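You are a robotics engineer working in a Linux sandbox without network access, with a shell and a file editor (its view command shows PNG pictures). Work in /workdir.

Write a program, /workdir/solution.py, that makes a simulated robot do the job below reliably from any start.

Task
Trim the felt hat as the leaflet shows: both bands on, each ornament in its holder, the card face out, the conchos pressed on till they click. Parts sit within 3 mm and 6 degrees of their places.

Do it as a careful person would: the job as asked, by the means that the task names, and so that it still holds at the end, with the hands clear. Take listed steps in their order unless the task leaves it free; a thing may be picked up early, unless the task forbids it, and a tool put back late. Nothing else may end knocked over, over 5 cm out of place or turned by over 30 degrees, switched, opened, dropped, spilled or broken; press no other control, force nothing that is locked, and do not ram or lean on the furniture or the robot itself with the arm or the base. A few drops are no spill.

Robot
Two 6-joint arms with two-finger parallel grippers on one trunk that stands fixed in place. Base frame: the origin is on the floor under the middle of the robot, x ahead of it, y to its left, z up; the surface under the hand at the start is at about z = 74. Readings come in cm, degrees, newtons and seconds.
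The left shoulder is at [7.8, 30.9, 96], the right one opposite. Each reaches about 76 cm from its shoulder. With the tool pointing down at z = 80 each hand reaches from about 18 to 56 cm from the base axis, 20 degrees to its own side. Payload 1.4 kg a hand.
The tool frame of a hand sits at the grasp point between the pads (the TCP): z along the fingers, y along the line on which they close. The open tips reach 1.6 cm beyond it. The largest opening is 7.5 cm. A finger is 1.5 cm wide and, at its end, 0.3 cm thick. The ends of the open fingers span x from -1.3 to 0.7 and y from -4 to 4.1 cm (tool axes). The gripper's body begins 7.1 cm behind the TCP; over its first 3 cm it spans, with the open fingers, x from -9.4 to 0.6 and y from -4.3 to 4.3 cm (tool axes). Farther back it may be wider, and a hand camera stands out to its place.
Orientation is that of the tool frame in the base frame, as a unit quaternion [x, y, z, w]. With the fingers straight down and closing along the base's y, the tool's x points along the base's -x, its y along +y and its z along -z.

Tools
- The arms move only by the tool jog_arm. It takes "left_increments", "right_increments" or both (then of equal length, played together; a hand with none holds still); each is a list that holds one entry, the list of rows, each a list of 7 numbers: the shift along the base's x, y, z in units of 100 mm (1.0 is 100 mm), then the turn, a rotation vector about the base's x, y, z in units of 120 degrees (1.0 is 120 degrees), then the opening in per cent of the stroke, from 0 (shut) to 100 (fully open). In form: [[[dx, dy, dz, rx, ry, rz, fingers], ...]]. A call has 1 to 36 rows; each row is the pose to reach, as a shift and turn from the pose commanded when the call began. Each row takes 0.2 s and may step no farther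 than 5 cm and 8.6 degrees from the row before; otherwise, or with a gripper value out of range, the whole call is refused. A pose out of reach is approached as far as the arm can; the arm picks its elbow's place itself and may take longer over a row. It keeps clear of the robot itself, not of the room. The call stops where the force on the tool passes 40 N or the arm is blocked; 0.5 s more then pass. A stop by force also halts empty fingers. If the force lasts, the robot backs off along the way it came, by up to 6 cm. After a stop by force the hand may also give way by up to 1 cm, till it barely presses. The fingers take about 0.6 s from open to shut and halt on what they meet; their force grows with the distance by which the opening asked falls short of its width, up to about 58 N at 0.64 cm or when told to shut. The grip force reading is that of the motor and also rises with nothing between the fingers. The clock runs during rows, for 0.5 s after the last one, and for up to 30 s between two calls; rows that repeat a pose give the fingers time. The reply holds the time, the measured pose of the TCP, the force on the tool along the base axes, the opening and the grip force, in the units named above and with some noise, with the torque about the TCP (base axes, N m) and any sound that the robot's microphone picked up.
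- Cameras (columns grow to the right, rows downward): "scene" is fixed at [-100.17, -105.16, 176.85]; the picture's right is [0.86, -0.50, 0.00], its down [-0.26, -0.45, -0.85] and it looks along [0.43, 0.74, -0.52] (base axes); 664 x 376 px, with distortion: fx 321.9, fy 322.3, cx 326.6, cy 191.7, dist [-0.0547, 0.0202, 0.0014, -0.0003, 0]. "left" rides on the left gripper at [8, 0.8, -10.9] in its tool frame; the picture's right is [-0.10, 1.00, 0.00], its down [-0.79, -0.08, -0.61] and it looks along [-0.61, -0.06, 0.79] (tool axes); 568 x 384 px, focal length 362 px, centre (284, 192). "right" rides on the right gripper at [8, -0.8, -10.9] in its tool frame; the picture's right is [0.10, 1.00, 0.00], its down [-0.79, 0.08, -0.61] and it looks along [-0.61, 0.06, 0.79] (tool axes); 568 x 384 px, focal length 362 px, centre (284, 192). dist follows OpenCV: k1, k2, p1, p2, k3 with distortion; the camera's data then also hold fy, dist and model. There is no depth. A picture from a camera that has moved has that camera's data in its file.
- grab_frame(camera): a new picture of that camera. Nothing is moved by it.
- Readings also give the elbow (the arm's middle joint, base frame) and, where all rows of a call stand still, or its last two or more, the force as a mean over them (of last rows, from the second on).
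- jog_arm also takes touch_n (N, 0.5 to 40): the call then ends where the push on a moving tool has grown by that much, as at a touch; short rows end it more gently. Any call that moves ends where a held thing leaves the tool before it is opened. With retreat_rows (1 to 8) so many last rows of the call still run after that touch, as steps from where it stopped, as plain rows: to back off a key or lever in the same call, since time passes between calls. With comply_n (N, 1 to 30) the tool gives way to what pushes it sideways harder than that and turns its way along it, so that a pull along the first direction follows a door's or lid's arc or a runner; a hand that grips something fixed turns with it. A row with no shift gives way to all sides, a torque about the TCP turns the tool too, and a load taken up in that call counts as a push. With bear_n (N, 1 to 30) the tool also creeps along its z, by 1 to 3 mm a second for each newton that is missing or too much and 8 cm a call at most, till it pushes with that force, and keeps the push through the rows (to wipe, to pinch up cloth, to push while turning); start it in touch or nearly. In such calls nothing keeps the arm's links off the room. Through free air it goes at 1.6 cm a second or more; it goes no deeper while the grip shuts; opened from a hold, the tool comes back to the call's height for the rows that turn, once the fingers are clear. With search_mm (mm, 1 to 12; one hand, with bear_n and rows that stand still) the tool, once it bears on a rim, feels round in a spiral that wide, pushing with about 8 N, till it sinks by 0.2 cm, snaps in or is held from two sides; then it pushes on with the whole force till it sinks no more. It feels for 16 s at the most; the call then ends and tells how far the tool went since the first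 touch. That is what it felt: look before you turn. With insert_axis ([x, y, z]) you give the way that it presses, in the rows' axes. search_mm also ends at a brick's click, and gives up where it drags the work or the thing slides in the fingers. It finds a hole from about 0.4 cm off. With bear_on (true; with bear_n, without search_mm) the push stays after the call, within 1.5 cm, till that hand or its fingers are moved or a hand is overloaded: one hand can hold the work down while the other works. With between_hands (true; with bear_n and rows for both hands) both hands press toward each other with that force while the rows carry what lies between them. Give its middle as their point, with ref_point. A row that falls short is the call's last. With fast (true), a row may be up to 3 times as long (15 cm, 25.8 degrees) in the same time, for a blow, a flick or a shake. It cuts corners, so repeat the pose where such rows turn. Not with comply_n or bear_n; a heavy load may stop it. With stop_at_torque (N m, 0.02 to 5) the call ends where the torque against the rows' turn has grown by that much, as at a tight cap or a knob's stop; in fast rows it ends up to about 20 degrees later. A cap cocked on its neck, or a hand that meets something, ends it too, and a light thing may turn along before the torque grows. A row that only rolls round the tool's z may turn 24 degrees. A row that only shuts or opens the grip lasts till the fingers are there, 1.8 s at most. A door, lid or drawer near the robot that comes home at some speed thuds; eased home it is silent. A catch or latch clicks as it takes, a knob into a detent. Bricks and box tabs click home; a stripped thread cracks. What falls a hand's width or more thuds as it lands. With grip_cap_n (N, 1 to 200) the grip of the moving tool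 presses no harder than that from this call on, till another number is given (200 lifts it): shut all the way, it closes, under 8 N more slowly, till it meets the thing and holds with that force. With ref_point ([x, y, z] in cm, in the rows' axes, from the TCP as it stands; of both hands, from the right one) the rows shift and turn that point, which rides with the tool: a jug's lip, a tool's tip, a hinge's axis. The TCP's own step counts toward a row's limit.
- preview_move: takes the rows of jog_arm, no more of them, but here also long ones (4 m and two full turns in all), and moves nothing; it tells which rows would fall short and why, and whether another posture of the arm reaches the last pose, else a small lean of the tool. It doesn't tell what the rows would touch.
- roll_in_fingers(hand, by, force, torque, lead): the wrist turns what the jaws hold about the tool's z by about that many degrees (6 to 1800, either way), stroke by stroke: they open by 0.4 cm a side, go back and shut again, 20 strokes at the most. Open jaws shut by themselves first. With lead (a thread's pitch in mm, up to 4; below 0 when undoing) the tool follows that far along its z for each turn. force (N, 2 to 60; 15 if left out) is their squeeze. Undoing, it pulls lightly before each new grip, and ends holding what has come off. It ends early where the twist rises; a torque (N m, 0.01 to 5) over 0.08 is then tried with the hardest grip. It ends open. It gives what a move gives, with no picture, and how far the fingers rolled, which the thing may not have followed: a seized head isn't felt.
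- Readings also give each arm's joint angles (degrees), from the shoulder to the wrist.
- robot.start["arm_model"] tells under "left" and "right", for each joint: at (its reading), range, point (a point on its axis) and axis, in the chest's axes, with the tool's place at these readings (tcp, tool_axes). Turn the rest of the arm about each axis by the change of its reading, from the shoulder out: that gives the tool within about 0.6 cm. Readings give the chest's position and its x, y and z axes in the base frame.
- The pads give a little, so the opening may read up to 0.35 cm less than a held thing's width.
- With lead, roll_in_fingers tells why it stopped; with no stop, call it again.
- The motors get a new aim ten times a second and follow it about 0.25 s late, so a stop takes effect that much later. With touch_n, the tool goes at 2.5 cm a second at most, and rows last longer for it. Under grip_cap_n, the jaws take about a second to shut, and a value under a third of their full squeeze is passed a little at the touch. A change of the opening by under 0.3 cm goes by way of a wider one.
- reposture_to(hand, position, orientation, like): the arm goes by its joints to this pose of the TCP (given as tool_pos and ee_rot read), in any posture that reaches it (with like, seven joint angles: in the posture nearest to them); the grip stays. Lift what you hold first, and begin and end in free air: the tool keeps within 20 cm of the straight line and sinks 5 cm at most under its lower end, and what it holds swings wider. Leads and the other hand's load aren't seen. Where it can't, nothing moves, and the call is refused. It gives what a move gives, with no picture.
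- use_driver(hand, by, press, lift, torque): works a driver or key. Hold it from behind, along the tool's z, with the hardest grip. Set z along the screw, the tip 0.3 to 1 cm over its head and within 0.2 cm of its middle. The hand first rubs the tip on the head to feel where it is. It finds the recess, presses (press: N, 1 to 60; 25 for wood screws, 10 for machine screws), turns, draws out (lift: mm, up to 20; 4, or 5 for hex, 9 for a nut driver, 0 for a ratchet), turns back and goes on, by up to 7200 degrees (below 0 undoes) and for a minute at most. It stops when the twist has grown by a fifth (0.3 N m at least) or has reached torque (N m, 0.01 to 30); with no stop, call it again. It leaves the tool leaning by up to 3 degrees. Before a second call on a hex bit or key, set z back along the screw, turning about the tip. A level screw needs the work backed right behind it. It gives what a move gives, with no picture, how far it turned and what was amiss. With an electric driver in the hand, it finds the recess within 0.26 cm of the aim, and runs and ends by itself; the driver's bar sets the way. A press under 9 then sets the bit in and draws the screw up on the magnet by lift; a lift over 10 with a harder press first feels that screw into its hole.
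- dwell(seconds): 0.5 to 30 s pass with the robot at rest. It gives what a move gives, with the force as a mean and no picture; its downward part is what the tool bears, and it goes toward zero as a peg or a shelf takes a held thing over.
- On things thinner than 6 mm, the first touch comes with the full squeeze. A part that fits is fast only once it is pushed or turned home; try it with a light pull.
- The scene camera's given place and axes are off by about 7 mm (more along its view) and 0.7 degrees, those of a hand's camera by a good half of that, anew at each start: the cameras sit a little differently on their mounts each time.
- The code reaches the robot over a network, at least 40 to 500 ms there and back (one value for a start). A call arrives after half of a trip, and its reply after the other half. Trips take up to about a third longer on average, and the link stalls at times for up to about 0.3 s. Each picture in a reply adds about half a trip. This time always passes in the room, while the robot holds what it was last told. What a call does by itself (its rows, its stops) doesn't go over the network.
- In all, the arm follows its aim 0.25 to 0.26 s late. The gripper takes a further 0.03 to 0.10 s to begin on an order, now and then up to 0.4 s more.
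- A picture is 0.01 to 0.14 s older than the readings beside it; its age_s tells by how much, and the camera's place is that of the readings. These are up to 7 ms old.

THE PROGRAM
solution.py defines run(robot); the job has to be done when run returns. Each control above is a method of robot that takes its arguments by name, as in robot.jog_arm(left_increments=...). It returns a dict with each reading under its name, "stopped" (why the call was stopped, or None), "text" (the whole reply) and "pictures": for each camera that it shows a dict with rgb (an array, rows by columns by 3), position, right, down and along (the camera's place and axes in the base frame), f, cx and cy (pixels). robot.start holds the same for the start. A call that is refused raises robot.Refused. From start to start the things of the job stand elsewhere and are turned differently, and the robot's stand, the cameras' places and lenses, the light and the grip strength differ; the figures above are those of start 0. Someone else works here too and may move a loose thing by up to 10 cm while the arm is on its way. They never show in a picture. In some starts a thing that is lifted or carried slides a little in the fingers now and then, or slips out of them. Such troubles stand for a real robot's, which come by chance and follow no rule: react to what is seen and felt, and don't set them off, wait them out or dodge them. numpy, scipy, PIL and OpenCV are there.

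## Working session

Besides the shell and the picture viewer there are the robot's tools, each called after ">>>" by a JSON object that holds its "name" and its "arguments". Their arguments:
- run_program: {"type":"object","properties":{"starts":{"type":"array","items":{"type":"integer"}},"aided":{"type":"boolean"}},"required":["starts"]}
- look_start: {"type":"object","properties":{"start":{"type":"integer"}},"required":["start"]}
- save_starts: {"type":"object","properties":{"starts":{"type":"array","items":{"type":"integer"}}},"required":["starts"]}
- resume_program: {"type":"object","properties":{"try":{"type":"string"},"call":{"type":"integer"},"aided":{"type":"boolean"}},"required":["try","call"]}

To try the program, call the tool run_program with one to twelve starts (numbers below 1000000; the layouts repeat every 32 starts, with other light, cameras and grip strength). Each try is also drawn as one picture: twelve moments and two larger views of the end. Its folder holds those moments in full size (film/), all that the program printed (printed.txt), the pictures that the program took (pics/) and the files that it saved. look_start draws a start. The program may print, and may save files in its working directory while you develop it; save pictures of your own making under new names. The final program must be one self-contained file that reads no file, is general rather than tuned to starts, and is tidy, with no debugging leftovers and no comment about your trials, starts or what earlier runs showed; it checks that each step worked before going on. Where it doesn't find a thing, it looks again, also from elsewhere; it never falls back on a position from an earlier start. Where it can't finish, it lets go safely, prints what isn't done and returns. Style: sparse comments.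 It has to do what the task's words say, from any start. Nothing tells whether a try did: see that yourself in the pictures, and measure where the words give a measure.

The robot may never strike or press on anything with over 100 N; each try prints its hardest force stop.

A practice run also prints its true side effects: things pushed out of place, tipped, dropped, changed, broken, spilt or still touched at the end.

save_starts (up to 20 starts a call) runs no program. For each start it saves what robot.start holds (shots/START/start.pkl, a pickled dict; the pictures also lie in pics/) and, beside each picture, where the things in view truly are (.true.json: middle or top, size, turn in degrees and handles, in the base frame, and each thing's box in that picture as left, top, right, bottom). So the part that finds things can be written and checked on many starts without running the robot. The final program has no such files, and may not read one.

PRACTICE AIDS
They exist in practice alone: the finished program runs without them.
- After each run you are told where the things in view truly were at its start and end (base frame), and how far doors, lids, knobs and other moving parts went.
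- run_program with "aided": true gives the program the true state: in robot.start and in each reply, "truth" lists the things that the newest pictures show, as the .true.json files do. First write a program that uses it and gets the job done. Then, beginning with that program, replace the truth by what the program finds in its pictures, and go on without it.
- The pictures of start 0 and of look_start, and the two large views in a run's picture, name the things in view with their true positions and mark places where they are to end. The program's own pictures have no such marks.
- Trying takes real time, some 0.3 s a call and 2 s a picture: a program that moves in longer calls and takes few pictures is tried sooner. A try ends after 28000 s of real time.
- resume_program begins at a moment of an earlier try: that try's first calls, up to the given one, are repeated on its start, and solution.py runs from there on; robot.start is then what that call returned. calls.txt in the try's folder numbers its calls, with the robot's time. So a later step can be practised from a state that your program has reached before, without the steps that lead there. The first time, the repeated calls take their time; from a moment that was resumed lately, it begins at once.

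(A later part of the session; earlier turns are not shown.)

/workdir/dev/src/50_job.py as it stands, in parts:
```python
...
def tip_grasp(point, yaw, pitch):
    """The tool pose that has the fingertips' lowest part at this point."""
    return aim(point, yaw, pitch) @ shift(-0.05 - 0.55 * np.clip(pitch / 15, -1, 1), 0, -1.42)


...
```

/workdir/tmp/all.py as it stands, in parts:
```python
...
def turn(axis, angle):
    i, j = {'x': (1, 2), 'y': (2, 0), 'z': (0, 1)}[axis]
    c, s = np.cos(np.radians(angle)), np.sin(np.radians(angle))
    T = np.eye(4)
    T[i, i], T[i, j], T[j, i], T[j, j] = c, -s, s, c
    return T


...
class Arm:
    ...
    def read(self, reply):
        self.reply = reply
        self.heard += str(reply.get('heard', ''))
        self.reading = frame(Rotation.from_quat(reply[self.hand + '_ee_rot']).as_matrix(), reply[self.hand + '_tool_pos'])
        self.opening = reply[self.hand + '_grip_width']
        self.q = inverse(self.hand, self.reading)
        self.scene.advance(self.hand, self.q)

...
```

```bash
cd /workdir; cat dev/src/50_job.py
```

```text
# ---------------------------------------------------------------- the job

REST = {'left': aim((25, 44, 101)), 'right': aim((25, -44, 101))}
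SURVEY = {'left': ((27, 30, 99, 0, -4), (30, 36, 98, -50, 0), (27, 22, 100, 55, 0), (36, 36, 98, -100, 0),
                   (34, 16, 98, -60, 0), (32, 10, 101, -20, 8)),
          'right': ((27, -36, 99, 0, -4), (32, -26, 98, -70, 0), (30, -52, 98, 40, 0), (36, -32, 98, 90, 0),
                    (27, -16, 101, 10, 0), (36, -22, 101, 25, 10))}
SIDES = {'feather board': 'left', 'leather band': 'left', 'pick board': 'right', 'bead band': 'right', 'hat': 'right'}
SWEEP = [('left', *view) for view in ((28, 36, 98, 15, -5), (40, 24, 100, 0, 5), (36, 36, 98, -90, -5), (34, 22, 98, 95, -5),
                                      (40, 38, 100, 0, 12), (38, 10, 99, -10, 7), (42, 26, 98, -105, 0), (44, 28, 98, 80, 0),
                                      (30, 14, 98, -100, 0))]
SWEEP += [('right', *view) for view in ((30, -16, 98, 100, 0), (40, -18, 99, 30, 9), (28, -40, 98, 0, -5), (34, -26, 98, -80, 0),
                                        (40, -40, 100, 0, 8))]
ORDER = ('card', *CONCHOS, 'star', 'heart', 'daisy', 'flower', 'red', 'teal', 'pheasant')
FRONT = -90
ANY_YAW = np.arange(-180, 180, 10)
BRIM = oval(16.4, 15, 0.7, 40)[0]
LOOSE = (1.0, 1.0, 0.4, 2.2, 2.2, 5)


def tip_grasp(point, yaw, pitch):
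    """The tool pose that has the fingertips' lowest part at this point."""
    return aim(point, yaw, pitch) @ shift(-0.05 - 0.55 * np.clip(pitch / 15, -1, 1), 0, -1.42)


def crown_touch(off, angle, side, lean, pitch):
    """In the hat's frame: the tool, leaning outward, with the flat of its shut fingertips this far off the crown."""
    cos, sin = np.cos(np.radians(angle)), np.sin(np.radians(angle))
    wall = flat(9.05 * cos, 7.7 * sin, 6.5, np.degrees(np.arctan2(sin / 7.7, cos / 9.05)))
    return wall @ shift(off + 0.2) @ turn('y', lean) @ tip_grasp((0, 0, 0), side, pitch)


def raised(arm, stand, grasp, z):
    """The tool pose that holds a stem this far above its stand. The higher it is, the more its hole lets it lean."""
    return arm.eased(stand @ shift(z=z) @ grasp, min(z * z, 12), inv(grasp)[:3, 3])


def tilt_of(T):
    return np.degrees(np.arccos(min(T[2, 2], 1)))


class Job:
    def __init__(self, robot):
        self.robot, self.scene = robot, Scene()
        self.arms = {hand: Arm(robot, self.scene, hand) for hand in HANDS}
        self.done, self.troubles, self.vouched = [], {}, set()
        self.misses, self.chance = 0, np.random.default_rng(0)
        self.tip = self.out = self.twist = self.lean = None

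    def use(self, hand):
        """An arm to work with; the other one goes out of its way."""
        for other, arm in self.arms.items():
            if other != hand and np.linalg.norm(gap(arm.tool, REST[other])[:3]) > 6:
                arm.travel(REST[other])
        return self.arms[hand]

    def holder(self, name):
        return self.arms.get(self.scene.bearer.get(name))

    def seat(self, name):
        bearer, pose = SEATS[name]
        return self.scene[bearer] @ pose

    def misfit(self, name):
        return gap(inv(self.seat(name)) @ self.scene[name], np.eye(4))

    def rank(self, arm, options, skip=(), low=0):
        """Of the options (cost, tool poses, opening, result), the cheapest that is within reach and free: (cost, result) or None.

        After a miss the costs are shuffled a little, so that another way gets its turn.
        """
        reachable, ranked = [], []
        for cost, poses, opening, result in options:
            joints = list(itertools.takewhile(lambda q: slack(q) > 2, map(arm.joints_for, poses)))
            if len(joints) == len(poses):
                spare, folds = min(map(slack, joints)), [q[2] for q in joints]
                strain = (max(0, 12 - spare) / 6) ** 2 + max(0, max(folds) - 125) / 10 + max(0, 48 - min(folds)) / 12
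                reachable.append((cost + strain + 0.7 * self.misses * self.chance.random(), joints, poses, opening, result))
        for cost, joints, poses, opening, result in sorted(reachable, key=lambda option: option[0]):
            if sum(option[0] < cost for option in ranked) >= 12:
                break
            room = arm.clearance(joints, opening, None, skip, low).min()
            if room > -0.3:
                ranked.append((cost + 6 * max(0, 0.6 - room), poses, np.max(opening), result))
        for cost, poses, opening, result in sorted(ranked, key=lambda option: option[0])[:12]:
            if all(arm.allows(T, opening) for T in poses):
                return cost, result

    def take(self, arm, name, grasp, out, opening, width):
        """Close in on a thing against the way out, by sight, and shut the fingers on it. Returns how far the grasp is off."""
        scene = self.scene

        def place(distance):
            T = scene[name] @ shift(*distance * unit(out)) @ grasp
            return arm.eased(T) if distance > 1 else T

        def look():
            seen, mark = arm.look(), scene.bearer[name] or name
            trace('take', name, seen)
            if not (seen[name][0] or seen[mark][0] or seen[mark][1] < 12 or mark in self.vouched):
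                raise Moved(mark)

        clear = np.linalg.norm(out)
        arm.travel(place(clear + 2 * (slack(arm.joints_for(place(clear + 2))) > 3)), opening)
        look()
        arm.slide(place(clear))
        arm.settle(place(clear), tolerance=0.2, tries=2)
        look()
        arm.slide(place(0.25))
        if np.linalg.norm(gap(arm.tool, place(0.25))[:3]) > 2.5:
            arm.withdraw(3 * unit(carry(scene[name], out) - scene[name][:3, 3]))
            raise Failed(f'the fingers land on the {name}')
        arm.settle(place(0), tries=2)
        arm.look()
        arm.settle(place(0), tries=3)
        off, arm.origin = gap(inv(arm.tool) @ place(0), np.eye(4)), arm.tool
        arm.set_fingers(0, grip_cap_n=30)
        arm.set_fingers(0, grip_cap_n=200)
        arm.grip = arm.opening
        trace('grip', name, arm.grip, off)
        if abs(arm.grip - width) > 0.1 + 0.15 * width:
            arm.set_fingers(opening)
            arm.slide(place(clear))
            raise Moved(name)
        return off

    def recheck(self, arm):
        """Look at the hat again, allowing for what a touch may have moved."""
        scene = self.scene
        marks = self.hat_parts()
        scene.doubt('hat', (0.02, 0.02, 0, 0, 0, 0.05))
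        if 'leather band' in marks:
            scene.doubt('leather band', (0.01, 0.01, 0, 0, 0, 0.15))
        seen = arm.look()
        if not any(seen[mark][0] for mark in marks):
            scene.doubt('hat', (0.4, 0.4, 0, 0, 0, 1.5))
            seen.update({mark: scene.track(mark, arm.picture) for mark in marks[::-1]})
            found, expected = np.sum([seen[mark] for mark in marks], 0)
            if not found and expected > 12 and 'hat' not in self.vouched:
                raise Moved('hat')
        trace('look', arm.load, seen)

    def refit(self, arm):
        """Fit the held thing to the last picture: as it was, or slid in the fingers if that fits clearly better."""
        scene, name, trials = self.scene, arm.load, []
        pivot = inv(scene.value[name])[:3, 3]
        slid = (0.2, 0.2, 0.2, 1, 1, 0) if name in CONCHOS else (0.25, 0.1, 0.25, 2, 5, 2)
        for spread, worth in (((0.02, 0.01, 0.02, 0.1, 0.2, 0.1), 1.25), (slid, 1)):
            trial = scene.copy()
            trial.doubt(name, spread, pivot)
            trials.append((worth * trial.track(name, arm.picture)[0], trial))
        found, trial = max(trials, key=lambda trial: trial[0])
        trace('refit', name, [count for count, _ in trials], gap(trial.value[name], scene.value[name]))
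        if found:
            scene.adopt(trial)

    # ------------------------------------------------------------ finding things

    def glance(self, arm, x, y, z, yaw, pitch):
        if slack(arm.joints_for(aim((x, y, z), yaw, pitch))) > 0.5:
            arm.travel(aim((x, y, z), yaw, pitch), STROKE)
        arm.look()
        self.scene.track('fingers', arm.picture)
        return arm.picture

    def find(self, name, centre, radius, yaws, pictures=(), spread=LYING):
        """Locate a thing in these pictures or, failing that, in new ones from other sides."""
        pictures, turns = list(pictures), [0, 45, -45, 80, -80]
        while len(pictures) < 2 or not self.scene.locate(name, pictures[-5:], centre, radius, yaws, spread):
            if not turns:
                raise Failed(f'the {name} is not to be found')
            arm = self.use('left' if centre[1] > 3 else 'right')
            arm = next((other for other in self.arms.values() if other.load), arm)
            yaw = arm.bearing(centre) + turns.pop(0)
            if self.use(arm.hand).view(centre, (yaw, yaw - 15, yaw + 15), 32, 36, list(KINDS), 94) is not None:
                pictures.append(arm.picture)
        trace('found', name, self.scene[name][:3, 3], heading(self.scene[name]))

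    def find_again(self, name):
        """Search round the place where a thing was. If it still lies there, later pictures need not prove it."""
        before = self.scene[name]
        x, y, yaws = *before[:2, 3], heading(before) + np.arange(-42, 43, 7)
        if name in ('leather band', 'bead band'):
            self.find(name, np.array([x, y, TABLE + (0.7 if name == 'leather band' else 1.5)]), 14, ANY_YAW, spread=(1, 1, 0.6, 2, 2, 5))
        else:
            self.find(name, np.array([x, y, TABLE]), 14, yaws)
        if name == 'hat' and 'hat' in self.done:
            self.find_hat_front()
        if np.linalg.norm((self.scene[name] - before)[:2, 3]) < 1.2:
            self.vouched.add(name)

    def survey(self):
        scene, pictures = self.scene, {}
        for hand, side, board, band, z in (('left', 1, 'feather board', 'leather band', 0.8), ('right', -1, 'pick board', 'bead band', 2)):
            arm = self.use(hand)
            pictures[hand] = [self.glance(arm, *view) for view in SURVEY[hand][:4]]
            self.find(board, np.array([36, 31 * side - 9, TABLE]), 18, FRONT + np.arange(-36, 37, 6), pictures[hand])
            for name, (rack, x) in RACKS.items():
                if rack == board:
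                    scene.put(name, shift(x, 11.78, 0.8), (0.06, 0.06, 0.02, 2.5, 2.5, 4), board)
            self.find(band, carry(scene[board], (0, -4, z)), 16, ANY_YAW, pictures[hand], LOOSE)
            pictures[hand] += [self.glance(arm, *view) for view in SURVEY[hand][4:]]
        between = (scene['feather board'] + scene['pick board'])[:3, 3] / 2
        self.find('hat', between + (5, 0, 0), 16, ANY_YAW, pictures['left'][4:5] + pictures['right'][3:])
        scene.locate('leaflet', [pictures['left'][5], *pictures['right'][4:]], np.array([68, between[1], TABLE]), 12, FRONT + np.arange(-24, 25, 4))
        trace('leaflet', 'leaflet' in scene and (scene['leaflet'][:3, 3], heading(scene['leaflet'])))

    def find_studs(self):
        """The studs tell how the hat is turned."""
        scene = self.scene
        for side in (0, 180, 90, -90):
            there = scene['hat'] @ turn('z', side)
            studs = carry(there, (13.5, 0, 0.5))
            arm = self.use('left' if studs[1] > 3 else 'right')
            yaws = sorted(arm.bearing(studs) + np.arange(-90, 91, 30), key=lambda yaw: abs(wrap(yaw - heading(there) - 180)))
            scene.doubt('hat', (0.1, 0.1, 0, 0, 0, 4))
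            seen = arm.view(studs, yaws, 15, 24, (), 88)
            if seen is None:
                continue
            marks = scene.stud_marks(arm.picture)
            trace('studs', marks.max(), marks.argmax(), seen)
            if marks.max() > 0.075:
                scene.put('hat', scene['hat'] @ turn('z', marks.argmax()), (0.3, 0.3, 0.02, 0.05, 0.05, 1))
                scene.track('hat', arm.picture)
                return
            if not seen['hat'][0] and 'hat' not in self.vouched:
                raise Moved('hat')
        raise Failed('the studs are not to be found')

    def find_hat_front(self):
        if 'leather band' not in self.done:
            return self.find_studs()
        self.scene.doubt('hat', (0.2, 0.2, 0, 0, 0, 6))
        self.view_hat(0)

    # ------------------------------------------------------------ the hat

    def hat_parts(self):
        return [name for name in self.scene.bearer if 'hat' in self.scene.chain(name)]

    def plan_twist(self, move):
        """A part of the hat's move that both hands can follow with the crown between them, and where each touches it."""
        plans = []
        for part, across in itertools.product({min(1, most / abs(move[5])) for most in (65, 48, 32)}, (70, 90, 110, 130)):
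            stages, best = [moved(self.scene['hat'], k * part * move) for k in (0, 0.5, 1)], []
            for arm, angle in zip(self.arms.values(), (across, across - 180)):
                touches = itertools.product([angle - heading(stages[1])], (90, -90), (15, 25, 35), (0, 15, -15))
                best.append(self.rank(arm, [(touch[2] / 40 + abs(touch[3]) / 30, [T @ crown_touch(off, *touch) for T in stages for off in (-1.5, 2)], 0, touch)
                                            for touch in touches], ['hat']))
            if all(best):
                costs, touches = zip(*best)
                plans.append((sum(costs) - part * abs(move[5]) / 15, part * move, touches))
        if not plans:
            raise Failed('the hat cannot be turned')
        return min(plans, key=lambda plan: plan[0])[1:]

    def twist_hat(self, move):
        scene, (move, touches) = self.scene, self.plan_twist(move)
        trace('twist', move, touches)
        self.use('left')
        for arm, touch in zip(self.arms.values(), touches):
            arm.travel(arm.eased(shift(z=6) @ scene['hat'] @ crown_touch(2, *touch)), 0)
            self.recheck(arm)
        turning = [(k, -1.3) for k in np.linspace(0, 1, int(abs(move[5]) / 7) + 2)]
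        for k, off in [(0, 2), (0, 1), (0, -0.2), *turning, (1, 0), (1, 2)]:
            for arm, touch in zip(self.arms.values(), touches):
                if slack(q := arm.joints_for(moved(scene['hat'], k * move) @ crown_touch(off, *touch))) > 0:
                    arm.follow([q], 0.6 if off > 0 else 1.5, off > 0)
                    trace('squeeze', arm.hand, k, off, gap(forward(arm.hand, q), arm.reading)[:3], arm.reply[arm.hand + '_wrist_force'], tru('hat'))
        for arm in self.arms.values():
            arm.withdraw(6 * UP)
        self.find_moved_hat(moved(scene['hat'], move))

    def push_hat(self, move):
        """Shift the hat by this much or by a part of it, with the parted fingers against its crown. Returns whether a hand could."""
        scene, hat, options = self.scene, self.scene['hat'], []
        for part, off, pitch, z in itertools.product((1, 0.6), (0, 20, -20, 45, -45), (0, 6, -8), (5.2, 6.5)):
            way = part * carry(turn('z', off), move) * np.cos(np.radians(off))
            grasp = aim(hat[:3, 3] + (z + 1.2) * UP, np.degrees(np.arctan2(-way[1], -way[0])), pitch)
            backs = np.arange(12, 6, -0.1)
            tips = carry(grasp, [(0.7, -2.5, 1.2), (0.7, 2.5, 1.2)]) - backs[:, None, None] * unit(way)
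            touch = shift(*-backs[np.argmax(hat_solid(carry(inv(hat), tips)).min(1) < 0)] * unit(way)) @ grasp
            start, end = shift(*-0.8 * unit(way)) @ touch, shift(*way) @ touch
            if scene.distance(carry(shift(*way) @ hat, BRIM), self.hat_parts()).min() > 0:
                options.append((abs(off) / 20 - 3 * part, [shift(z=7) @ start, start, end], 5, (way, inv(hat) @ start, inv(hat) @ end)))
        plans = [(*plan, hand) for hand, arm in self.arms.items() if (plan := self.rank(arm, options, ['hat'], 0.5))]
        if plans:
            _, (way, start, end), hand = min(plans, key=lambda plan: plan[0])
            trace('push hat', hand, way)
            arm = self.use(hand)
            arm.travel(shift(z=7) @ hat @ start, 5)
            self.recheck(arm)
            arm.slide(scene['hat'] @ start)
            arm.settle(scene['hat'] @ start, tolerance=0.2)
            arm.slide(scene['hat'] @ end, 0.3, False)
            arm.withdraw(-unit(way))
            arm.withdraw(7 * UP)
            self.find_moved_hat(shift(*way) @ scene['hat'])
        return bool(plans)

    def find_moved_hat(self, expected):
        self.scene.put('hat', flat(*expected[:2, 3], TABLE, heading(expected)), (2, 2, 0.02, 0.05, 0.05, 10))
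        self.find('hat', self.scene['hat'][:3, 3], 8, heading(expected) + np.arange(-70, 71, 7))
        self.find_hat_front()

    def turn_hat(self):
        """Turn the hat on the spot till its holder side is toward the robot."""
        self.find_studs()
        goal = flat(*self.scene['hat'][:3, 3], FRONT)
        for _ in range(6):
            move = gap(goal, self.scene['hat']) * (1, 1, 0, 0, 0, 1)
            if abs(move[5]) < 9:
                return
            self.twist_hat(move)
        raise Failed('the hat does not turn')

    def place_hat(self, reach):
        """Shift the hat to a free place if it is close to the robot, or if its holders are beyond this reach of the left hand."""
        scene, shifts = self.scene, np.array([(x, y, 0) for x in range(-10, 11) for y in range(9)])
        for _ in range(3):
            free = scene.distance(carry(scene['hat'], BRIM) + shifts[:, None], self.hat_parts()).min(1) > 0.3
            stretch = np.linalg.norm((self.seat('red')[:3, 3] + shifts - BASE['left'])[:, :2], axis=1)
            cost = np.maximum(stretch, reach) + 2 * np.maximum(36 - scene['hat'][0, 3] - shifts[:, 0], 0) + 0.4 * np.linalg.norm(shifts, axis=1)
            move = shifts[np.argmin(cost + 99 * (~free & shifts.any(1)))]
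            if np.linalg.norm(move) < 2.5 or not self.push_hat(move):
                return

    # ------------------------------------------------------------ the bands

    def band_grasps(self, name):
        """Grasps across the band; the leather's wall leans inward, and the fingers lean with it."""
        ring, lean = (oval(9.85, 8.49, 1.5, 30), 6) if name == 'leather band' else (oval(9.97, 8.6, -0.55, 30), 0)
        return [(abs(pitch - 5) / 30, flat(*P, np.degrees(np.arctan2(T[1], T[0]))) @ turn('x', -lean) @ tip_grasp((0, 0, 0), way, pitch))
                for P, T in zip(*ring) for way in (0, 180) for pitch in (-10, 5, 20, 32)]

    def band_seats(self, name):
        return [self.seat(name) @ turn('z', spin) for spin in ((0,) if name == 'leather band' else (0, 180))]

    def lift_band(self, name):
        scene, plans = self.scene, []
        grasps, top = self.band_grasps(name), 13.3 - SEATS[name][1][2, 3]
        options = [(cost, [scene[name] @ grasp, shift(z=4) @ scene[name] @ grasp, *(seat @ shift(z=z) @ grasp for z in (top - 5, top))],
                    (2.2, 2.2, 0.5, 0.5), grasp)
                   for cost, grasp in grasps for seat in self.band_seats(name)]
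        for hand, arm in self.arms.items():
            if plan := self.rank(arm, options, (), 0.3):
                plans.append((*plan, hand))
        if not plans:
            raise Failed(f'no hand can bring the {name} to the hat')
        _, grasp, hand = min(plans, key=lambda plan: plan[0])
        arm, width = self.use(hand), 0.33 if name == 'leather band' else 0.68
        trace('plan', name, hand, grasp[:3, 3], heading(grasp), tilt_of(grasp @ DOWN), [plan[0] for plan in plans])
        off = self.take(arm, name, grasp, 2.6 * UP, 2.4, width)
        scene.put(name, screw(off * (1, 0, 1, 0, 1, 0)) @ inv(grasp), (0.15, 0.15, 0.15, 2, 2, 2), hand, grasp[:3, 3])
        arm.withdraw(4 * UP)
        arm.look()
        self.refit(arm)

    def lower_band(self, arm, name):
        """Lower the band over the crown till the inner finger has no more room; from there it slides home."""
        scene, rest = self.scene, SEATS[name][1][2, 3]
        seats = [seat for seat in self.band_seats(name) if slack(arm.joints_for(seat @ shift(z=13.3 - rest) @ inv(scene.value[name]))) > 0.5]
        if not seats:
            raise Failed('the hat is out of reach')
        spin = min((inv(self.seat(name)) @ seat for seat in seats), key=lambda T: -slack(arm.joints_for(self.seat(name) @ T @ shift(z=6) @ inv(scene.value[name]))))

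        def goal(z):
            held = scene.value[name]
            outward = unit(inv(held)[:3, 3] * (1, 1, 0)) * (0.25 if z < 9 else 0)
            return self.seat(name) @ spin @ shift(*outward + (0, 0, z - rest)) @ inv(held), held[:3, 3]

        arm.travel(goal(13.3)[0])
        self.recheck(arm)
        self.refit(arm)
        heights = np.arange(8, rest, -0.2)
        room = arm.clearance([arm.joints_for(goal(z)[0]) for z in heights], arm.grip + 0.3)
        lowest = heights[max(np.argmax(np.r_[room, -1] < 0) - 1, 0)]
        for z in (12.2, 9.5, lowest + 1.2):
            arm.slide(goal(z)[0], pace=0.4)
            arm.settle(*goal(z), 0.15, 2)
            self.recheck(arm)
            self.refit(arm)
        arm.settle(*goal(lowest), 0.15, 2)
        trace('release', name, lowest, self.misfit(name))
        arm.set_fingers(arm.grip + 0.6)
        scene.put(name, SEATS[name][1] @ spin, (0.12, 0.12, 0.4, 1.5, 1.5, 3), 'hat')
        scene.doubt('hat', (0.3, 0.3, 0, 0, 0, 1))
        arm.withdraw(-2.5 * arm.tool[:3, 2])
        arm.set_fingers(arm.grip + 2)
        arm.withdraw((11 - lowest) * UP)

    def view_hat(self, angle):
        """Look at the hat's holder side, if possible with the hand that is nearer. Returns the edge points found, by name."""
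        point = carry(self.scene['hat'] @ turn('z', angle), (0, -9, 2.5))
        for arm in sorted(self.arms.values(), key=lambda arm: np.linalg.norm(arm.tool[:3, 3] - point)):
            if seen := self.use(arm.hand).view(point, arm.bearing(point) + np.array([0, 20, -20, 40, -40]), 40, 24, list(SEATS)):
                trace('check', seen)
                return Counter({name: found for name, (found, _) in seen.items()})
        return Counter()

    def band_seated(self, name):
        scene, found = self.scene, self.view_hat(-35) + self.view_hat(35)
        if not found[name] and not found['hat'] and 'hat' not in self.vouched:
            raise Moved('hat')
        pose, rest = scene.value[name], SEATS[name][1][2, 3]
        trace('band', name, self.misfit(name))
        if not found[name] or abs(pose[2, 3] - rest) > 0.3 or tilt_of(pose) > 2:
            return False
        scene.put(name, flat(*pose[:2, 3], rest, heading(pose)), (0.08, 0.08, 0.02, 0.1, 0.1, 0.8), 'hat')
        self.view_hat(0)
        return True

    def fit_band(self, name):
        if self.scene.bearer[name] == 'hat':
            self.scene.doubt(name, (0.15, 0.15, 0.5, 2, 2, 6))
            if self.band_seated(name):
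                return
        if not self.holder(name):
            self.lift_band(name)
        self.lower_band(self.holder(name), name)
        if not self.band_seated(name):
            raise Failed(f'the {name} is not seated')
```

```bash
cd /workdir; sed -n '/def hat_strokes/,/# -.*the bands/p' dev/src_035/50_job.py; grep -n "GIVE" dev/src_035/*.py; sed -n '/def drag/,/def jacobian/p' dev/src_035/40_motion.py; cat dev/build.sh; cat dev/src/80_run.py; sed -n '/def hat_solid/,/^$/p' dev/src/2*.py
```

```text
    def hat_strokes(self, left):
        """Ways to shift and turn the hat by this much or by a part of it, with two fingertips pressed on the flat of its brim."""
        hat, options = self.scene['hat'], []
        size = abs(left[5]) + 6 * np.linalg.norm(left[:3])
        for part in {min(1, most / size) for most in (100, 65, 45, 30, 15)}:
            for angle, way in itertools.product((-30, -10, 10, 30, 150, 165, 180, 195, 210), (90, -90)):
                x, y = 13.55 * np.cos(np.radians(angle)), 12.2 * np.sin(np.radians(angle))
                pull = np.dot(left[:3], hat[:3, :3] @ unit(np.array([x, y, 0])))
                for pitch in (0, 20):
                    grasp = tip_grasp((x, y, curl(y)), angle + way, pitch)
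                    poses = [moved(hat, left * k) @ grasp for k in np.linspace(0, part, int(size * part / 10) + 3)]
                    cost = pitch / 30 + abs(y) / 3 - size * part / 15 - pull / 4
                    options.append((cost, [*poses[::2], poses[-1], shift(z=4) @ poses[0]], 3.4, (3.4, 4, poses)))
        return options

    def hat_pushes(self, left):
        """Ways to shift the hat by this much or by a part of it, with the front edges of the parted fingers against its crown."""
        hat, options = self.scene['hat'], []
        for part, off, pitch, z in itertools.product((1, 0.6), (0, 20, -20, 45, -45), (0, 6, -8), (5.2, 6.5)):
            way = part * carry(turn('z', off), left[:3]) * np.cos(np.radians(off))
            grasp = aim(hat[:3, 3] + (z + 1.2) * UP, np.degrees(np.arctan2(-way[1], -way[0])), pitch)
            backs = np.arange(12, 6, -0.1)
            tips = carry(grasp, [(0.7, -2.5, 1.2), (0.7, 2.5, 1.2)]) - backs[:, None, None] * unit(way)
            touch = shift(*-backs[np.argmax(hat_solid(carry(inv(hat), tips)).min(1) < 0)] * unit(way)) @ grasp
            poses = [shift(*k * way - 0.8 * (1 - k) * unit(way)) @ touch for k in np.linspace(0, 1, 6)]
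            if self.scene.distance(carry(shift(*way) @ hat, BRIM), self.hat_parts()).min() > 0:
                options.append((abs(off) / 20 - 3 * part - 3, [shift(z=7) @ poses[0], poses[0], poses[-1]], 5, (5, 7, poses)))
        return options

    def hat_parts(self):
        return [name for name in self.scene.bearer if 'hat' in self.scene.chain(name)]

    def turn_hat(self):
        """Turn the hat on the spot till its holder side is toward the robot."""
        self.find_studs()
        self.move_hat(self.scene['hat'][:3, 3], 11, 2.9)

    def draw_hat_in(self):
        """Bring the hat to a near free place if the left hand would have to stretch for the holders."""
        scene, hat = self.scene, self.scene['hat']
        shifts = np.array([(x, y, 0) for x in range(-10, 1) for y in range(9)])
        free = scene.distance(carry(hat, BRIM) + shifts[:, None], self.hat_parts()).min(1) > 0.3
        stretch = np.linalg.norm((self.seat('red')[:3, 3] + shifts - BASE['left'])[:, :2], axis=1)
        best = np.argmin(np.maximum(stretch, 49) + 0.4 * np.linalg.norm(shifts, axis=1) + 99 * (~free & shifts.any(1)))
        self.move_hat(hat[:3, 3] + shifts[best], 30, 2.5)

    def move_hat(self, spot, askew, astray):
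        scene = self.scene
        for _ in range(6):
            left = gap(flat(*spot, FRONT), scene['hat'])
            pressing = abs(left[5]) > askew
            if not pressing and np.linalg.norm(left[:3]) < astray:
                return
            options = self.hat_strokes(left) if pressing else self.hat_pushes(left)
            plans = [(*plan, hand) for hand, arm in self.arms.items() if (plan := self.rank(arm, options, ['hat'], 0.5))]
            if not plans:
                break
            _, (opening, above, poses), hand = min(plans, key=lambda plan: plan[0])
            arm, planned = self.use(hand), scene['hat']
            arm.travel(shift(z=above) @ poses[0], opening)
            self.recheck(arm)
            poses = [shift(*(scene['hat'] - planned)[:3, 3]) @ T for T in poses]
            grasp = inv(scene['hat']) @ poses[0]
            arm.slide(shift(z=1) @ poses[0])
            arm.settle(shift(z=0.8 * pressing) @ poses[0], tolerance=0.2)
            if pressing:
                arm.drag(poses, 7)
            else:
                arm.slide(poses[-1], 0.3, False)
                arm.withdraw(unit((poses[0] - poses[-1])[:3, 3]))
            expected = arm.tool @ inv(grasp)
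            trace('stroke', hand, heading(scene['hat']), heading(expected), expected[:2, 3], pressing, tru('hat'))
            scene.put('hat', flat(*expected[:2, 3], TABLE, heading(expected)), (2, 2, 0.02, 0.05, 0.05, 10))
            arm.withdraw(above * UP)
            self.find('hat', scene['hat'][:3, 3], 8, heading(scene['hat']) + np.arange(-70, 71, 7))
            self.find_hat_front()
        if abs(wrap(heading(scene['hat']) - FRONT)) > askew + 10:
            raise Failed('the hat cannot be turned')

    # ------------------------------------------------------------ the bands
dev/src_035/40_motion.py:7:GIVE = np.array([0.7, 0.7, 0.7, 1.2, 4.5, 4.5])
dev/src_035/40_motion.py:192:            strain = GIVE * 0.573 * (force @ self.jacobian(TIPS)[:3]) * (0.6 if k == 0 else 1)
    def drag(self, poses, push):
        """Bear down with the fingertips and lead them level through these poses.

        The soft joints are commanded beyond their places by what the force takes; its level part is learnt from the lag.
        """
        force, last = np.array([0.0, 0, -push]), poses[0]
        for k, T in enumerate([poses[0]] * 2 + poses[1:] + [poses[-1]] * 3):
            if k == 2:
                force[:2] = 0.6 * push * unit(carry(T - last, TIPS)[:2])
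            q, last = self.joints_for(shift(z=carry(self.tool - last, TIPS)[2] - 0.2) @ T), T
            strain = GIVE * 0.573 * (force @ self.jacobian(TIPS)[:3]) * (0.6 if k == 0 else 1)
            if slack(q) < 0 or self.follow([q], 0.35, False, strain):
                break
            lag = carry(T - self.tool, TIPS)[:2]
            trace('drag', lag, force, carry(self.tool - T, TIPS)[2], self.reply[self.hand + '_wrist_force'])
            if k > len(poses) - 1 and np.linalg.norm(lag) < 0.5:
                break
            force[:2] = np.clip(force[:2] + 1.8 * lag, -2 * push, 2 * push)
        self.follow([self.q], free=False)

    def nudge(self, goal, point=(0, 0, 0), free=True):
        """One small step that brings a point of the tool to its goal, by as few joints as will do: each adds jitter."""
        weight = np.array([1, 1, 0.6, 0.06, 0.06, 0.06])
        J, options = self.jacobian(point) * weight[:, None], []
        want = gap(goal @ shift(*point), self.tool @ shift(*point)) * weight
        for used in itertools.product((0, 1), repeat=6):
            part = J * used
            change = np.linalg.solve(part.T @ part + 3e-4 * np.eye(6), part.T @ want)
            options.append((np.sum((J @ change - want) ** 2) + 0.7 * np.sum((part * JITTER) ** 2), change))
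        return self.follow([self.q + min(options, key=lambda option: option[0])[1]], free=free)

    def settle(self, goal, point=(0, 0, 0), tolerance=0.1, tries=4):
        for _ in range(tries):
            left = gap(goal @ shift(*point), self.tool @ shift(*point))
            if np.linalg.norm(left * (1, 1, 0.5, 0.04, 0.04, 0.04)) < tolerance:
                break
            self.nudge(goal, point)

    def clearance(self, joints, opening, cargo=None, skip=(), low=0):
        """The least distance between the arm, with what it carries, and the room, for each posture.

        Fingertips that are meant to come down near a surface count as so much higher (low).
        """
        points = []
        for q, width in zip(joints, np.broadcast_to(opening, len(joints))):
            finger = FINGER + (0, width / 2, 0, 0)
            balls = np.vstack([finger, finger * (1, -1, 1, 1), PALM] + ([] if cargo is None else [cargo]))
            _, elbow, wrist, _, tool = self.scene.links(self.hand, q)
            points.append(np.r_[carry(tool, balls[:, :3]) + np.outer(balls[:, 2] > 0, low * UP), np.linspace(wrist[:3, 3], elbow[:3, 3], 6)])
        return (self.scene.distance(np.array(points), skip) - np.r_[balls[:, 3], [3.4] * 6]).min(1)

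    def cargo(self):
        if self.load:
            balls = KINDS[self.load].balls
            return np.c_[carry(self.scene.value[self.load], balls[:, :3]), balls[:, 3]]

    def waypoints(self, T, count, rng):
        """Postures above and behind a pose."""
        stops = []
        for k in range(count):
            inward = (BASE[self.hand] - T[:3, 3]) * (1, 1, 0) * rng.uniform(0, 0.4) * (k % 3 == 1)
            q = self.joints_for(shift(*inward + rng.normal(0, 2 * k / count, 3) + (0, 0, rng.uniform(1, 16))) @ T)
            if k % 3 == 2 or slack(q) < 3:
                lift = rng.uniform(3, 35)
                q = self.joints_for(T) + (0, -lift, lift * rng.uniform(0, 1.2), 0, 0, 0) + rng.normal(0, (4, 0, 0, 15, 8, 12))
            if slack(q) > 3 and q[2] < 130:
                stops.append(q)
        return stops

    def route(self, goal, opening):
        """A short joint path through free air, from a road map whose legs are tested as they are needed."""
        end = self.joints_for(goal)
        if slack(end) < 0.5:
            raise Failed('a place is out of reach')
        cargo, rng = self.cargo(), np.random.default_rng(0)
        room, ends = self.clearance([self.q, end], opening, cargo), np.array([self.tool[:3, 3], goal[:3, 3]])

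        def free(path):
            places = np.array([self.scene.links(self.hand, q)[-1, :3, 3] for q in path])
            wanted = np.minimum(2.2, (room + 0.25 * np.linalg.norm(places[:, None] - ends, axis=2)).min(1) - 0.3)
            return self.clearance(path, opening, cargo) > wanted

        for count in (0, 18, 60, 150):
            nodes = np.array([self.q, end, *self.waypoints(self.tool, count, rng), *self.waypoints(goal, count, rng)])
            nodes = nodes[np.r_[True, True, free(nodes)[2:]]]
            lengths = np.abs((nodes[:, None] - nodes) * (1, 1, 1, 0.6, 0.6, 0.3)).max(2) + 4
            tested = set()
            while len(tested) < 400 and (before := dijkstra(lengths, False, 1, True)[1])[0] >= 0:
                way = [0]
                while way[-1] != 1:
                    way.append(before[way[-1]])
                for a, b in sorted(set(map(tuple, np.sort([way[:-1], way[1:]], 0).T)) - tested):
                    tested.add((a, b))
                    if not free(np.linspace(nodes[a], nodes[b], int(lengths[a, b] / 1.5) + 1)[1:-1]).all():
                        lengths[a, b] = lengths[b, a] = 0
                        break
                else:
                    return nodes[way[1:]]
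        raise Failed('there is no free way')

    def travel(self, goal, opening=None):
        """Go to a pose through free air. Fingers that are to open wider do so on arrival."""
        if self.adrift:
            self.anchor()
        if opening is not None and opening < self.asked - 0.2:
            self.set_fingers(opening)
        corners = self.route(goal, self.opening)
        self.trim = max(self.trim, 0.5)
        stop = self.follow([q for q in corners for _ in range(2)][:-1], pace=0.7 if self.load else 1.0)
        if stop and np.abs(self.q - corners[-1]).max() > 3:
            raise Failed(f'the {self.hand} arm stopped on its way: {stop}')
        if opening is not None and opening > self.asked + 0.2:
            self.set_fingers(opening)

    def bearing(self, point):
        return np.degrees(np.arctan2(*(point - BASE[self.hand])[1::-1]))

    def gaze(self, target, distance, yaw, tilt):
        """The tool pose whose camera sees the target above the fingers, along yaw and tilted from the vertical."""
        T = aim((0, 0, 0), yaw, tilt - 26)
        return shift(*(target - distance * aim((0, 0, 0), yaw, tilt)[:3, 2] - (T @ MOUNT[self.hand])[:3, 3])) @ T

    def view(self, target, yaws, tilt=35, distance=22, skip=(), floor=TABLE):
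        """Look at a point from a free place, along one of the yaws (the first is best). Returns None if there is none."""
        options = []
        for (k, yaw), lean, more in itertools.product(enumerate(yaws), (0, -10, 10, -20, 20), (0, 4, 9, 16)):
            T = self.gaze(target, distance + more, yaw, tilt + lean)
            if slack(self.joints_for(T)) > 5 and T[2, 3] > floor:
                options.append((k + abs(lean) / 12 + more / 5, T))
        opening = self.opening if self.load else STROKE
        for _, T in sorted(options, key=lambda option: option[0]):
            if (self.clearance([self.joints_for(T)], opening, self.cargo())[0] > 2
                    and self.scene.clear_line((T @ MOUNT[self.hand])[:3, 3], target, skip) and self.allows(T)):
                try:
                    self.travel(T, None if self.load else STROKE)
                except Failed:
                    continue
                return self.look()
#!/bin/bash
# build.sh NAME: dev build with harness + dev/NAME.py ; build.sh final: clean build
cd /workdir
if [ "$1" = final ]; then cat dev/src/[0-9]*.py | grep -v '^ *trace(' > solution.py; else cat dev/src/[0-9]*.py dev/harness.py dev/$1.py > solution.py; fi
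python3 -m py_compile solution.py && wc -l solution.py

    # ------------------------------------------------------------ the steps in their order

    def back_off(self):
        """Raise both hands out of whatever they are in."""
        for arm in self.arms.values():
            if arm.asked == 0 and not arm.load:
                arm.set_fingers(2)
            if arm.tool[2, 3] < 92:
                arm.withdraw(5 * UP)

    def put_back(self, arm):
        arm.travel(shift(z=3.6) @ arm.origin)
        arm.look()
        self.let_go(arm)

    def let_go(self, arm):
        """Lower the held thing to where it was taken from."""
        name = arm.load
        arm.slide(arm.origin, 0.3, False)
        arm.set_fingers(arm.grip + 1)
        self.scene.hand_over(name, None, LYING)
        arm.withdraw(6 * UP)

    def recover(self, failure):
        self.back_off()
        if isinstance(failure, (Moved, Dropped)):
            if failure.name in CONCHOS:
                self.scene.put(failure.name, shift(*self.scene[failure.name][:2, 3], TABLE))
            elif failure.name not in RACKS:
                self.find_again('hat' if failure.name in self.done else failure.name)

    def attempt(self, name, step, *arguments):
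        """Try a step several times. If it does not work, leave the hands empty."""
        self.vouched, failure = set(), None
        for self.misses in range(5):
            try:
                if failure:
                    self.recover(failure)
                step(*arguments)
                self.done.append(name)
                trace('DONE', name)
                return True
            except Failed as trouble:
                failure = self.troubles[name] = trouble
                trace('FAILED', name, failure)
                if isinstance(failure, Hopeless):
                    break
        self.back_off()
        if self.holder(name):
            self.put_back(self.holder(name))
        return False

    def trim(self):
        if (self.attempt('survey', self.survey) and self.attempt('hat', self.turn_hat)
                and all(self.attempt(name, self.fit_band, name) for name in ('leather band', 'bead band'))):
            for name in ORDER + CONCHOS:
                if name in ('card', 'flower'):
                    self.attempt('hat', self.place_hat, 49 if name == 'flower' else 99)
                if name not in self.done:
                    self.attempt(name, self.fit_concho if name in CONCHOS else self.fit_ornament, name)
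        for hand, arm in self.arms.items():
            arm.travel(REST[hand])


def run(robot):
    job = Job(robot)
    try:
        job.trim()
    except (Failed, robot.Refused) as failure:
        print(f'Stopped: {failure}')
    for name in ('leather band', 'bead band', *ORDER):
        if name not in job.done:
            print(f'Not done: {name}. {job.troubles.get(name, "")}')
def hat_solid(P):
    taper = np.interp(P[..., 2], (0.5, 9, 10, 10.7, 11.2), (0, 0.9, 1.05, 1.4, 2))
    return np.minimum(slab(off_oval(P, 16.1, 14.7), P, 0, curl(P[..., 1])), slab(off_oval(P, 9.7, 8.35) + taper, P, 0, 11.2))
```

```bash
cd /workdir; grep -hE "twist|found hat" runs/036_start224/trace.txt runs/036_start244/trace.txt | cut -c1-200; for r in 224 235 244 245; do echo == $r; grep -hE "stroke|found hat|turn hat|move hat" runs/035_start$r/trace.txt | cut -c1-220|head -24; done; ls runs/036_start235/film runs/036_start235/pics | head -40
```

```text
[25 101s] found hat [ 38.62 -17.67  74.  ] 89.97 | ((38.70 -17.40 79.60) 90.00 0 (74.00 85.20))
[39 128s] twist [ 0.  0.  0.  0. -0. 65.] ((-12.55 -90 35 0) (-192.55 90 15 0))
[84 213s] found hat [ 42.21 -14.12  74.  ] 114.31 | ((42.20 -13.80 79.60) 115.00 0 (74.00 85.20))
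[90 227s] twist [-1.58 -1.35 -0.    0.   -0.   65.  ] ((-36.83 -90 15 15) (-216.83 90 15 15))
[135 311s] found hat [ 40.9  -15.18  74.  ] 166.78 | ((40.90 -14.80 79.60) 168.00 0 (74.00 85.20))
[143 323s] twist [-1.24 -1.03 -0.    0.   -0.   48.  ] ((278.18 -90 25 0) (98.18 90 15 0))
[182 400s] found hat [ 40.46 -15.43  74.  ] -159.53 | ((40.40 -14.80 79.60) -158.00 0 (74.00 85.20))
[192 409s] twist [-1.45 -1.32  0.    0.   -0.   48.  ] ((244.47 -90 15 15) (64.47 90 15 0))
[231 485s] found hat [ 39.49 -16.21  74.  ] -132.26 | ((39.50 -15.60 79.60) -132.00 0 (74.00 85.20))
[238 495s] twist [-0.95 -1.61  0.    0.   -0.   42.46] ((221.23 -90 15 0) (41.23 90 15 0))
[277 567s] found hat [ 40.06 -16.24  74.  ] -120.80 | ((40.00 -15.60 79.60) -121.00 0 (74.00 85.20))
[280 573s] twist [-1.56 -1.46  0.    0.   -0.   31.3 ] ((215.65 -90 15 0) (35.65 90 15 0))
[316 642s] found hat [ 40.08 -16.12  74.  ] -114.09 | ((40.10 -15.60 79.60) -114.00 0 (74.00 85.20))
[325 657s] twist [ 0.   0.   0.   0.  -0.  24.6] ((212.30 -90 25 0) (32.30 90 15 0))
[359 722s] found hat [ 40.59 -15.29  74.  ] -106.48 | ((40.60 -14.80 79.60) -106.00 0 (74.00 85.20))
[363 731s] twist [-0.61 -0.73  0.    0.   -0.   16.76] ((228.38 -90 15 0) (48.38 90 15 0))
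[396 800s] found hat [ 40.72 -15.23  74.  ] -103.15 | ((40.60 -14.70 79.60) -103.00 0 (74.00 85.20))
[398 809s] twist [-0.67 -0.8   0.    0.    0.   13.62] ((206.81 -90 15 0) (26.81 90 15 0))
[428 872s] found hat [ 40.64 -15.41  74.  ] -100.04 | ((40.60 -14.90 79.60) -100.00 0 (74.00 85.20))
[430 878s] twist [-0.65 -0.74  0.    0.   -0.   10.29] ((225.15 -90 15 0) (45.15 90 15 0))
[460 942s] found hat [ 40.47 -15.37  74.  ] -98.74 | ((40.40 -14.90 79.60) -99.00 0 (74.00 85.20))
[462 947s] twist [-0.48 -0.68  0.    0.    0.    9.32] ((204.66 -90 25 0) (24.66 90 15 0))
[492 1010s] found hat [ 40.28 -15.51  74.  ] -96.82 | ((40.20 -15.00 79.60) -97.00 0 (74.00 85.20))
[26 98s] found hat [ 43.1  -21.42  74.  ] -3.54 | ((43.20 -21.20 79.60) -4.00 0 (74.00 85.20))
[32 121s] twist [  0.   0.   0.  -0.   0. -65.] ((146.56 -90 35 15) (-33.44 90 15 15))
[78 198s] found hat [ 41.13 -21.01  74.  ] -13.12 | ((41.00 -21.00 79.60) -13.00 0 (74.00 85.20))
[85 207s] twist [  1.28  -0.25  -0.    -0.     0.   -48.  ] ((146.35 -90 25 15) (-33.65 90 15 15))
[124 275s] found hat [ 41.34 -21.53  74.  ] -24.19 | ((41.20 -21.30 79.60) -24.00 0 (74.00 85.20))
[131 283s] twist [  1.37   0.03  -0.    -0.     0.   -48.  ] ((157.84 -90 25 15) (-22.16 90 15 15))
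[170 352s] found hat [ 41.01 -21.37  74.  ] -34.66 | ((40.90 -21.10 79.60) -35.00 0 (74.00 85.20))
[175 361s] twist [  2.24  -0.13  -0.    -0.     0.   -55.57] ((172.22 -90 25 15) (-7.78 90 15 15))
[216 432s] found hat [ 40.44 -20.94  74.  ] -48.38 | ((40.40 -20.70 79.60) -49.00 0 (74.00 85.20))
[220 438s] twist [  2.88  -0.53  -0.    -0.    -0.   -41.71] ((179.15 -90 35 0) (-0.85 90 15 0))
[258 506s] found hat [ 39.54 -21.27  74.  ] -55.77 | ((39.40 -21.00 79.60) -56.00 0 (74.00 85.20))
[262 512s] twist [  3.78  -0.18   0.    -0.     0.   -34.62] ((182.69 -90 35 0) (2.69 90 15 0))
[298 578s] found hat [ 39.44 -21.59  74.  ] -60.07 | ((39.30 -21.30 79.60) -60.00 0 (74.00 85.20))
[309 594s] twist [  0.     0.     0.    -0.     0.   -30.01] ((184.99 -90 15 15) (4.99 90 15 0))
[344 656s] found hat [ 39.17 -21.31  74.  ] -71.83 | ((39.10 -21.00 79.60) -72.00 0 (74.00 85.20))
[347 662s] twist [  0.19  -0.29   0.    -0.    -0.   -18.09] ((190.96 -90 15 0) (10.96 90 15 0))
[379 722s] found hat [ 39.25 -21.35  74.  ] -81.02 | ((39.10 -21.10 79.60) -81.00 0 (74.00 85.20))
== 224
[25 123s] found hat [ 38.49 -17.62  74.  ] 89.82 | ((38.70 -17.40 79.60) 90.00 0 (74.00 85.20))
[48 198s] stroke right 90.10 -9.75 [ 39.41 -17.  ] True ((39.80 -21.20 79.60) 39.00 0 (74.00 85.20))
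[54 212s] found hat [ 39.69 -21.43  74.  ] 38.74 | ((39.80 -21.20 79.60) 39.00 0 (74.00 85.20))
[78 271s] stroke right 38.80 -47.23 [ 40.73 -18.15] True ((36.30 -23.50 79.80) -10.00 1 (73.90 85.70))
[84 286s] found hat [ 36.17 -23.7   74.  ] -10.42 | ((36.30 -23.50 79.70) -10.00 1 (73.90 85.60))
[114 338s] stroke right -10.27 -77.43 [ 38.75 -19.05] True ((32.80 -23.60 80.30) -36.00 3 (73.70 86.80))
[120 352s] found hat [ 32.58 -24.22  74.01] -35.76 | ((32.60 -23.60 80.20) -36.00 3 (73.60 86.80))
[148 404s] stroke right -35.56 -86.56 [ 39.55 -18.94] True ((32.30 -23.30 80.40) -42.00 4 (73.60 87.20))
[154 418s] found hat [ 32.29 -23.64  74.01] -41.86 | ((32.10 -23.20 80.20) -42.00 3 (73.50 86.90))
[182 472s] stroke right -40.99 -89.84 [ 40.26 -18.7 ] True ((32.20 -23.20 80.40) -43.00 4 (73.60 87.20))
[188 487s] found hat [ 31.96 -23.69  74.01] -42.16 | ((32.00 -23.20 80.20) -43.00 3 (73.50 86.90))
[214 534s] stroke right -42.48 -90.22 [ 36.98 -17.97] True ((30.60 -21.20 79.60) -54.00 0 (74.00 85.20))
[220 547s] found hat [ 30.74 -21.08  73.99] -54.00 | ((30.60 -21.20 79.60) -54.00 0 (74.00 85.20))
[240 585s] stroke right -53.89 -84.41 [ 31.27 -21.1 ] True ((28.10 -22.30 79.60) -65.00 0 (74.00 85.20))
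[246 599s] found hat [ 28.05 -22.33  74.  ] -65.04 | ((28.10 -22.30 79.60) -65.00 0 (74.00 85.20))
[267 639s] stroke right -65.01 -88.55 [ 31.44 -21.32] True ((30.70 -21.80 79.60) -84.00 0 (74.00 85.20))
[273 654s] found hat [ 30.58 -21.85  73.99] -83.78 | ((30.60 -21.80 79.60) -84.00 0 (74.00 85.20))
== 235
[26 116s] found hat [34.64 -4.89 74.  ] 4.93 | ((34.90 -4.80 79.60) 5.00 0 (74.00 85.20))
[49 184s] stroke right 4.94 -88.34 [36.27 -5.38] True ((30.10 -6.40 79.60) -53.00 0 (74.00 85.20))
[55 194s] found hat [30.04 -6.37 74.  ] -52.96 | ((30.10 -6.40 79.60) -53.00 0 (74.00 85.20))
[79 229s] stroke right -52.73 -90.06 [34.47 -5.27] True ((30.20 -6.40 79.60) -65.00 0 (74.00 85.20))
[85 239s] found hat [30.15 -6.36 74.  ] -64.90 | ((30.20 -6.40 79.60) -65.00 0 (74.00 85.20))
[106 269s] stroke right -64.66 -88.30 [35.36 -4.68] True ((30.40 -6.50 79.60) -66.00 0 (74.00 85.20))
[112 280s] found hat [30.39 -6.37 74.  ] -66.29 | ((30.40 -6.50 79.60) -66.00 0 (74.00 85.20))
[134 312s] stroke right -66.12 -89.55 [35.79 -4.62] True ((30.50 -6.50 79.60) -67.00 0 (74.00 85.20))
[140 323s] found hat [30.64 -6.28 74.  ] -67.15 | ((30.50 -6.50 79.60) -67.00 0 (74.00 85.20))
[160 354s] stroke right -67.01 -89.75 [35.63 -4.72] True ((30.60 -6.50 79.60) -67.00 0 (74.00 85.20))
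[166 364s] found hat [30.62 -6.32 74.  ] -67.20 | ((30.60 -6.50 79.60) -67.00 0 (74.00 85.20))
[186 395s] stroke right -67.10 -89.80 [35.64 -4.69] True ((30.60 -6.50 79.60) -68.00 0 (74.00 85.20))
[192 406s] found hat [30.67 -6.31 74.  ] -67.24 | ((30.60 -6.50 79.60) -68.00 0 (74.00 85.20))
[214 443s] stroke right -67.26 -88.84 [31.58 -6.02] True ((29.80 -6.70 79.60) -77.00 0 (74.00 85.20))
[220 453s] found hat [29.85 -6.4  74.  ] -77.06 | ((29.80 -6.70 79.60) -77.00 0 (74.00 85.20))
[237 481s] stroke right -77.24 -88.78 [31.55 -6.04] True ((29.90 -6.60 79.60) -79.00 0 (74.00 85.20))
[243 491s] found hat [29.95 -6.45 74.  ] -78.63 | ((29.90 -6.60 79.60) -79.00 0 (74.00 85.20))
[259 523s] stroke left -78.89 -90.09 [30.64 -6.42] True ((31.20 -6.60 79.60) -84.00 0 (74.00 85.20))
[265 538s] found hat [31.28 -6.47 74.  ] -83.52 | ((31.20 -6.60 79.60) -84.00 0 (74.00 85.20))
== 244
[26 123s] found hat [ 43.09 -21.45  74.  ] -3.63 | ((43.20 -21.20 79.60) -4.00 0 (74.00 85.20))
[52 193s] stroke right -3.90 -89.76 [ 42.85 -20.86] True ((44.20 -20.00 79.60) -42.00 0 (74.00 85.20))
[58 207s] found hat [ 44.28 -20.11  74.  ] -42.07 | ((44.20 -20.00 79.60) -42.00 0 (74.00 85.20))
[74 244s] stroke right -41.83 -89.35 [ 43.11 -20.72] True ((45.00 -20.10 79.60) -62.00 0 (74.00 85.20))
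[80 256s] found hat [ 45.09 -20.35  74.  ] -61.43 | ((45.00 -20.10 79.60) -62.00 0 (74.00 85.20))
[96 289s] stroke right -61.27 -89.65 [ 43.01 -20.99] True ((45.40 -20.50 79.60) -73.00 0 (74.00 85.20))
[102 302s] found hat [ 45.5  -20.66  74.  ] -73.45 | ((45.40 -20.50 79.60) -73.00 0 (74.00 85.20))
[116 333s] stroke right -73.21 -90.23 [ 42.99 -21.08] True ((45.40 -20.70 79.60) -79.00 0 (74.00 85.20))
[122 346s] found hat [ 45.59 -20.89  74.  ] -78.39 | ((45.40 -20.70 79.60) -79.00 0 (74.00 85.20))
[140 381s] stroke right -78.43 -89.49 [ 42.72 -21.14] True ((45.40 -20.70 79.60) -79.00 0 (74.00 85.20))
[146 394s] found hat [ 45.54 -20.93  74.  ] -78.70 | ((45.40 -20.70 79.60) -79.00 0 (74.00 85.20))
[159 425s] stroke right -78.75 -90.16 [ 43.09 -21.42] True ((45.40 -21.00 79.60) -82.00 0 (74.00 85.20))
[165 438s] found hat [ 45.48 -21.24  74.  ] -81.66 | ((45.40 -21.00 79.60) -82.00 0 (74.00 85.20))
[653 1296s] found hat [ 46.18 -20.69  74.  ] -81.45 | ((46.10 -20.70 79.60) -81.00 0 (74.00 85.20))
[719 1402s] stroke right -81.44 -81.59 [ 41.86 -17.72] False ((41.80 -17.10 79.60) -82.00 0 (74.00 85.20))
[725 1414s] found hat [ 41.84 -17.13  74.  ] -82.68 | ((41.80 -17.10 79.60) -82.00 0 (74.00 85.20))
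== 245
runs/036_start235/film:
00_0s.png
01_22s.png
02_65s.png
03_122s.png
04_148s.png
05_178s.png
06_230s.png
07_274s.png
08_324s.png
09_379s.png
10_477s.png
11_539s.png

runs/036_start235/pics:
000_left.json
000_left.png
000_right.json
000_right.png
000_scene.json
000_scene.png
004_left.json
004_left.png
006_left.json
006_left.png
009_left.json
009_left.png
012_left.json
012_left.png
015_left.json
015_left.png
017_left.json
017_left.png
021_right.json
021_right.png
024_right.json
024_right.png
027_right.json
027_right.png
029_right.jsongrep: runs/035_start245/trace.txt: No such file or directory
```

```bash
cd /workdir; cat dev/ed.py; python3 - <<'E'
import re
p='dev/src/50_job.py'
s=open(p).read()
s=s.replace('''    """In the hat's frame: the tool, leaning outward, with the flat of its shut fingertips this far off the crown."""''','''    """In the hat's frame: the tool with the flat of its shut fingertips this far off the crown.

    It leans outward, and more so as it presses, since the wrist gives.
    """''')
s=s.replace("turn('y', lean) @ tip_grasp((0, 0, 0), side, pitch)","turn('y', lean - 2 * min(off, 0)) @ tip_grasp((0, 0, 0), side, pitch)")
s=s.replace("for T in stages for off in (-1.5, 2)]","for T in stages for off in (-2.5, 2)]")
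s=s.replace("turning = [(k, -1.3) for k","turning = [(k, -3.2) for k")
s=s.replace("[(0, 2), (0, 1), (0, -0.2), *turning, (1, 0), (1, 2)]","[(0, 2), (0, 1), (0, -0.2), (0, -1.6), *turning, (1, -1.6), (1, 0), (1, 2)]")
open(p,'w').write(s)
E
dev/build.sh hat; cat dev/hat.py
```

```text
def edit(f,*pairs):
    f='/workdir/'+(f if '/' in f else 'dev/src/'+f); s=open(f).read()
    for a,b in pairs:
        assert a in s,a
        s=s.replace(a,b)
    open(f,'w').write(s)
def between(f,a,b,new):
    f='/workdir/'+(f if '/' in f else 'dev/src/'+f); s=open(f).read(); i=s.index(a); j=s.index(b,i) if b else len(s)
    open(f,'w').write(s[:i]+new+s[j:])
2287 solution.py
def body(r):
    job=Job(r)
    print(job.attempt('survey', job.survey) and job.attempt('hat', job.turn_hat),int(SPY[0].t))
    for hand, arm in job.arms.items(): arm.travel(REST[hand])
def run(robot): dev_main(robot,body)
```

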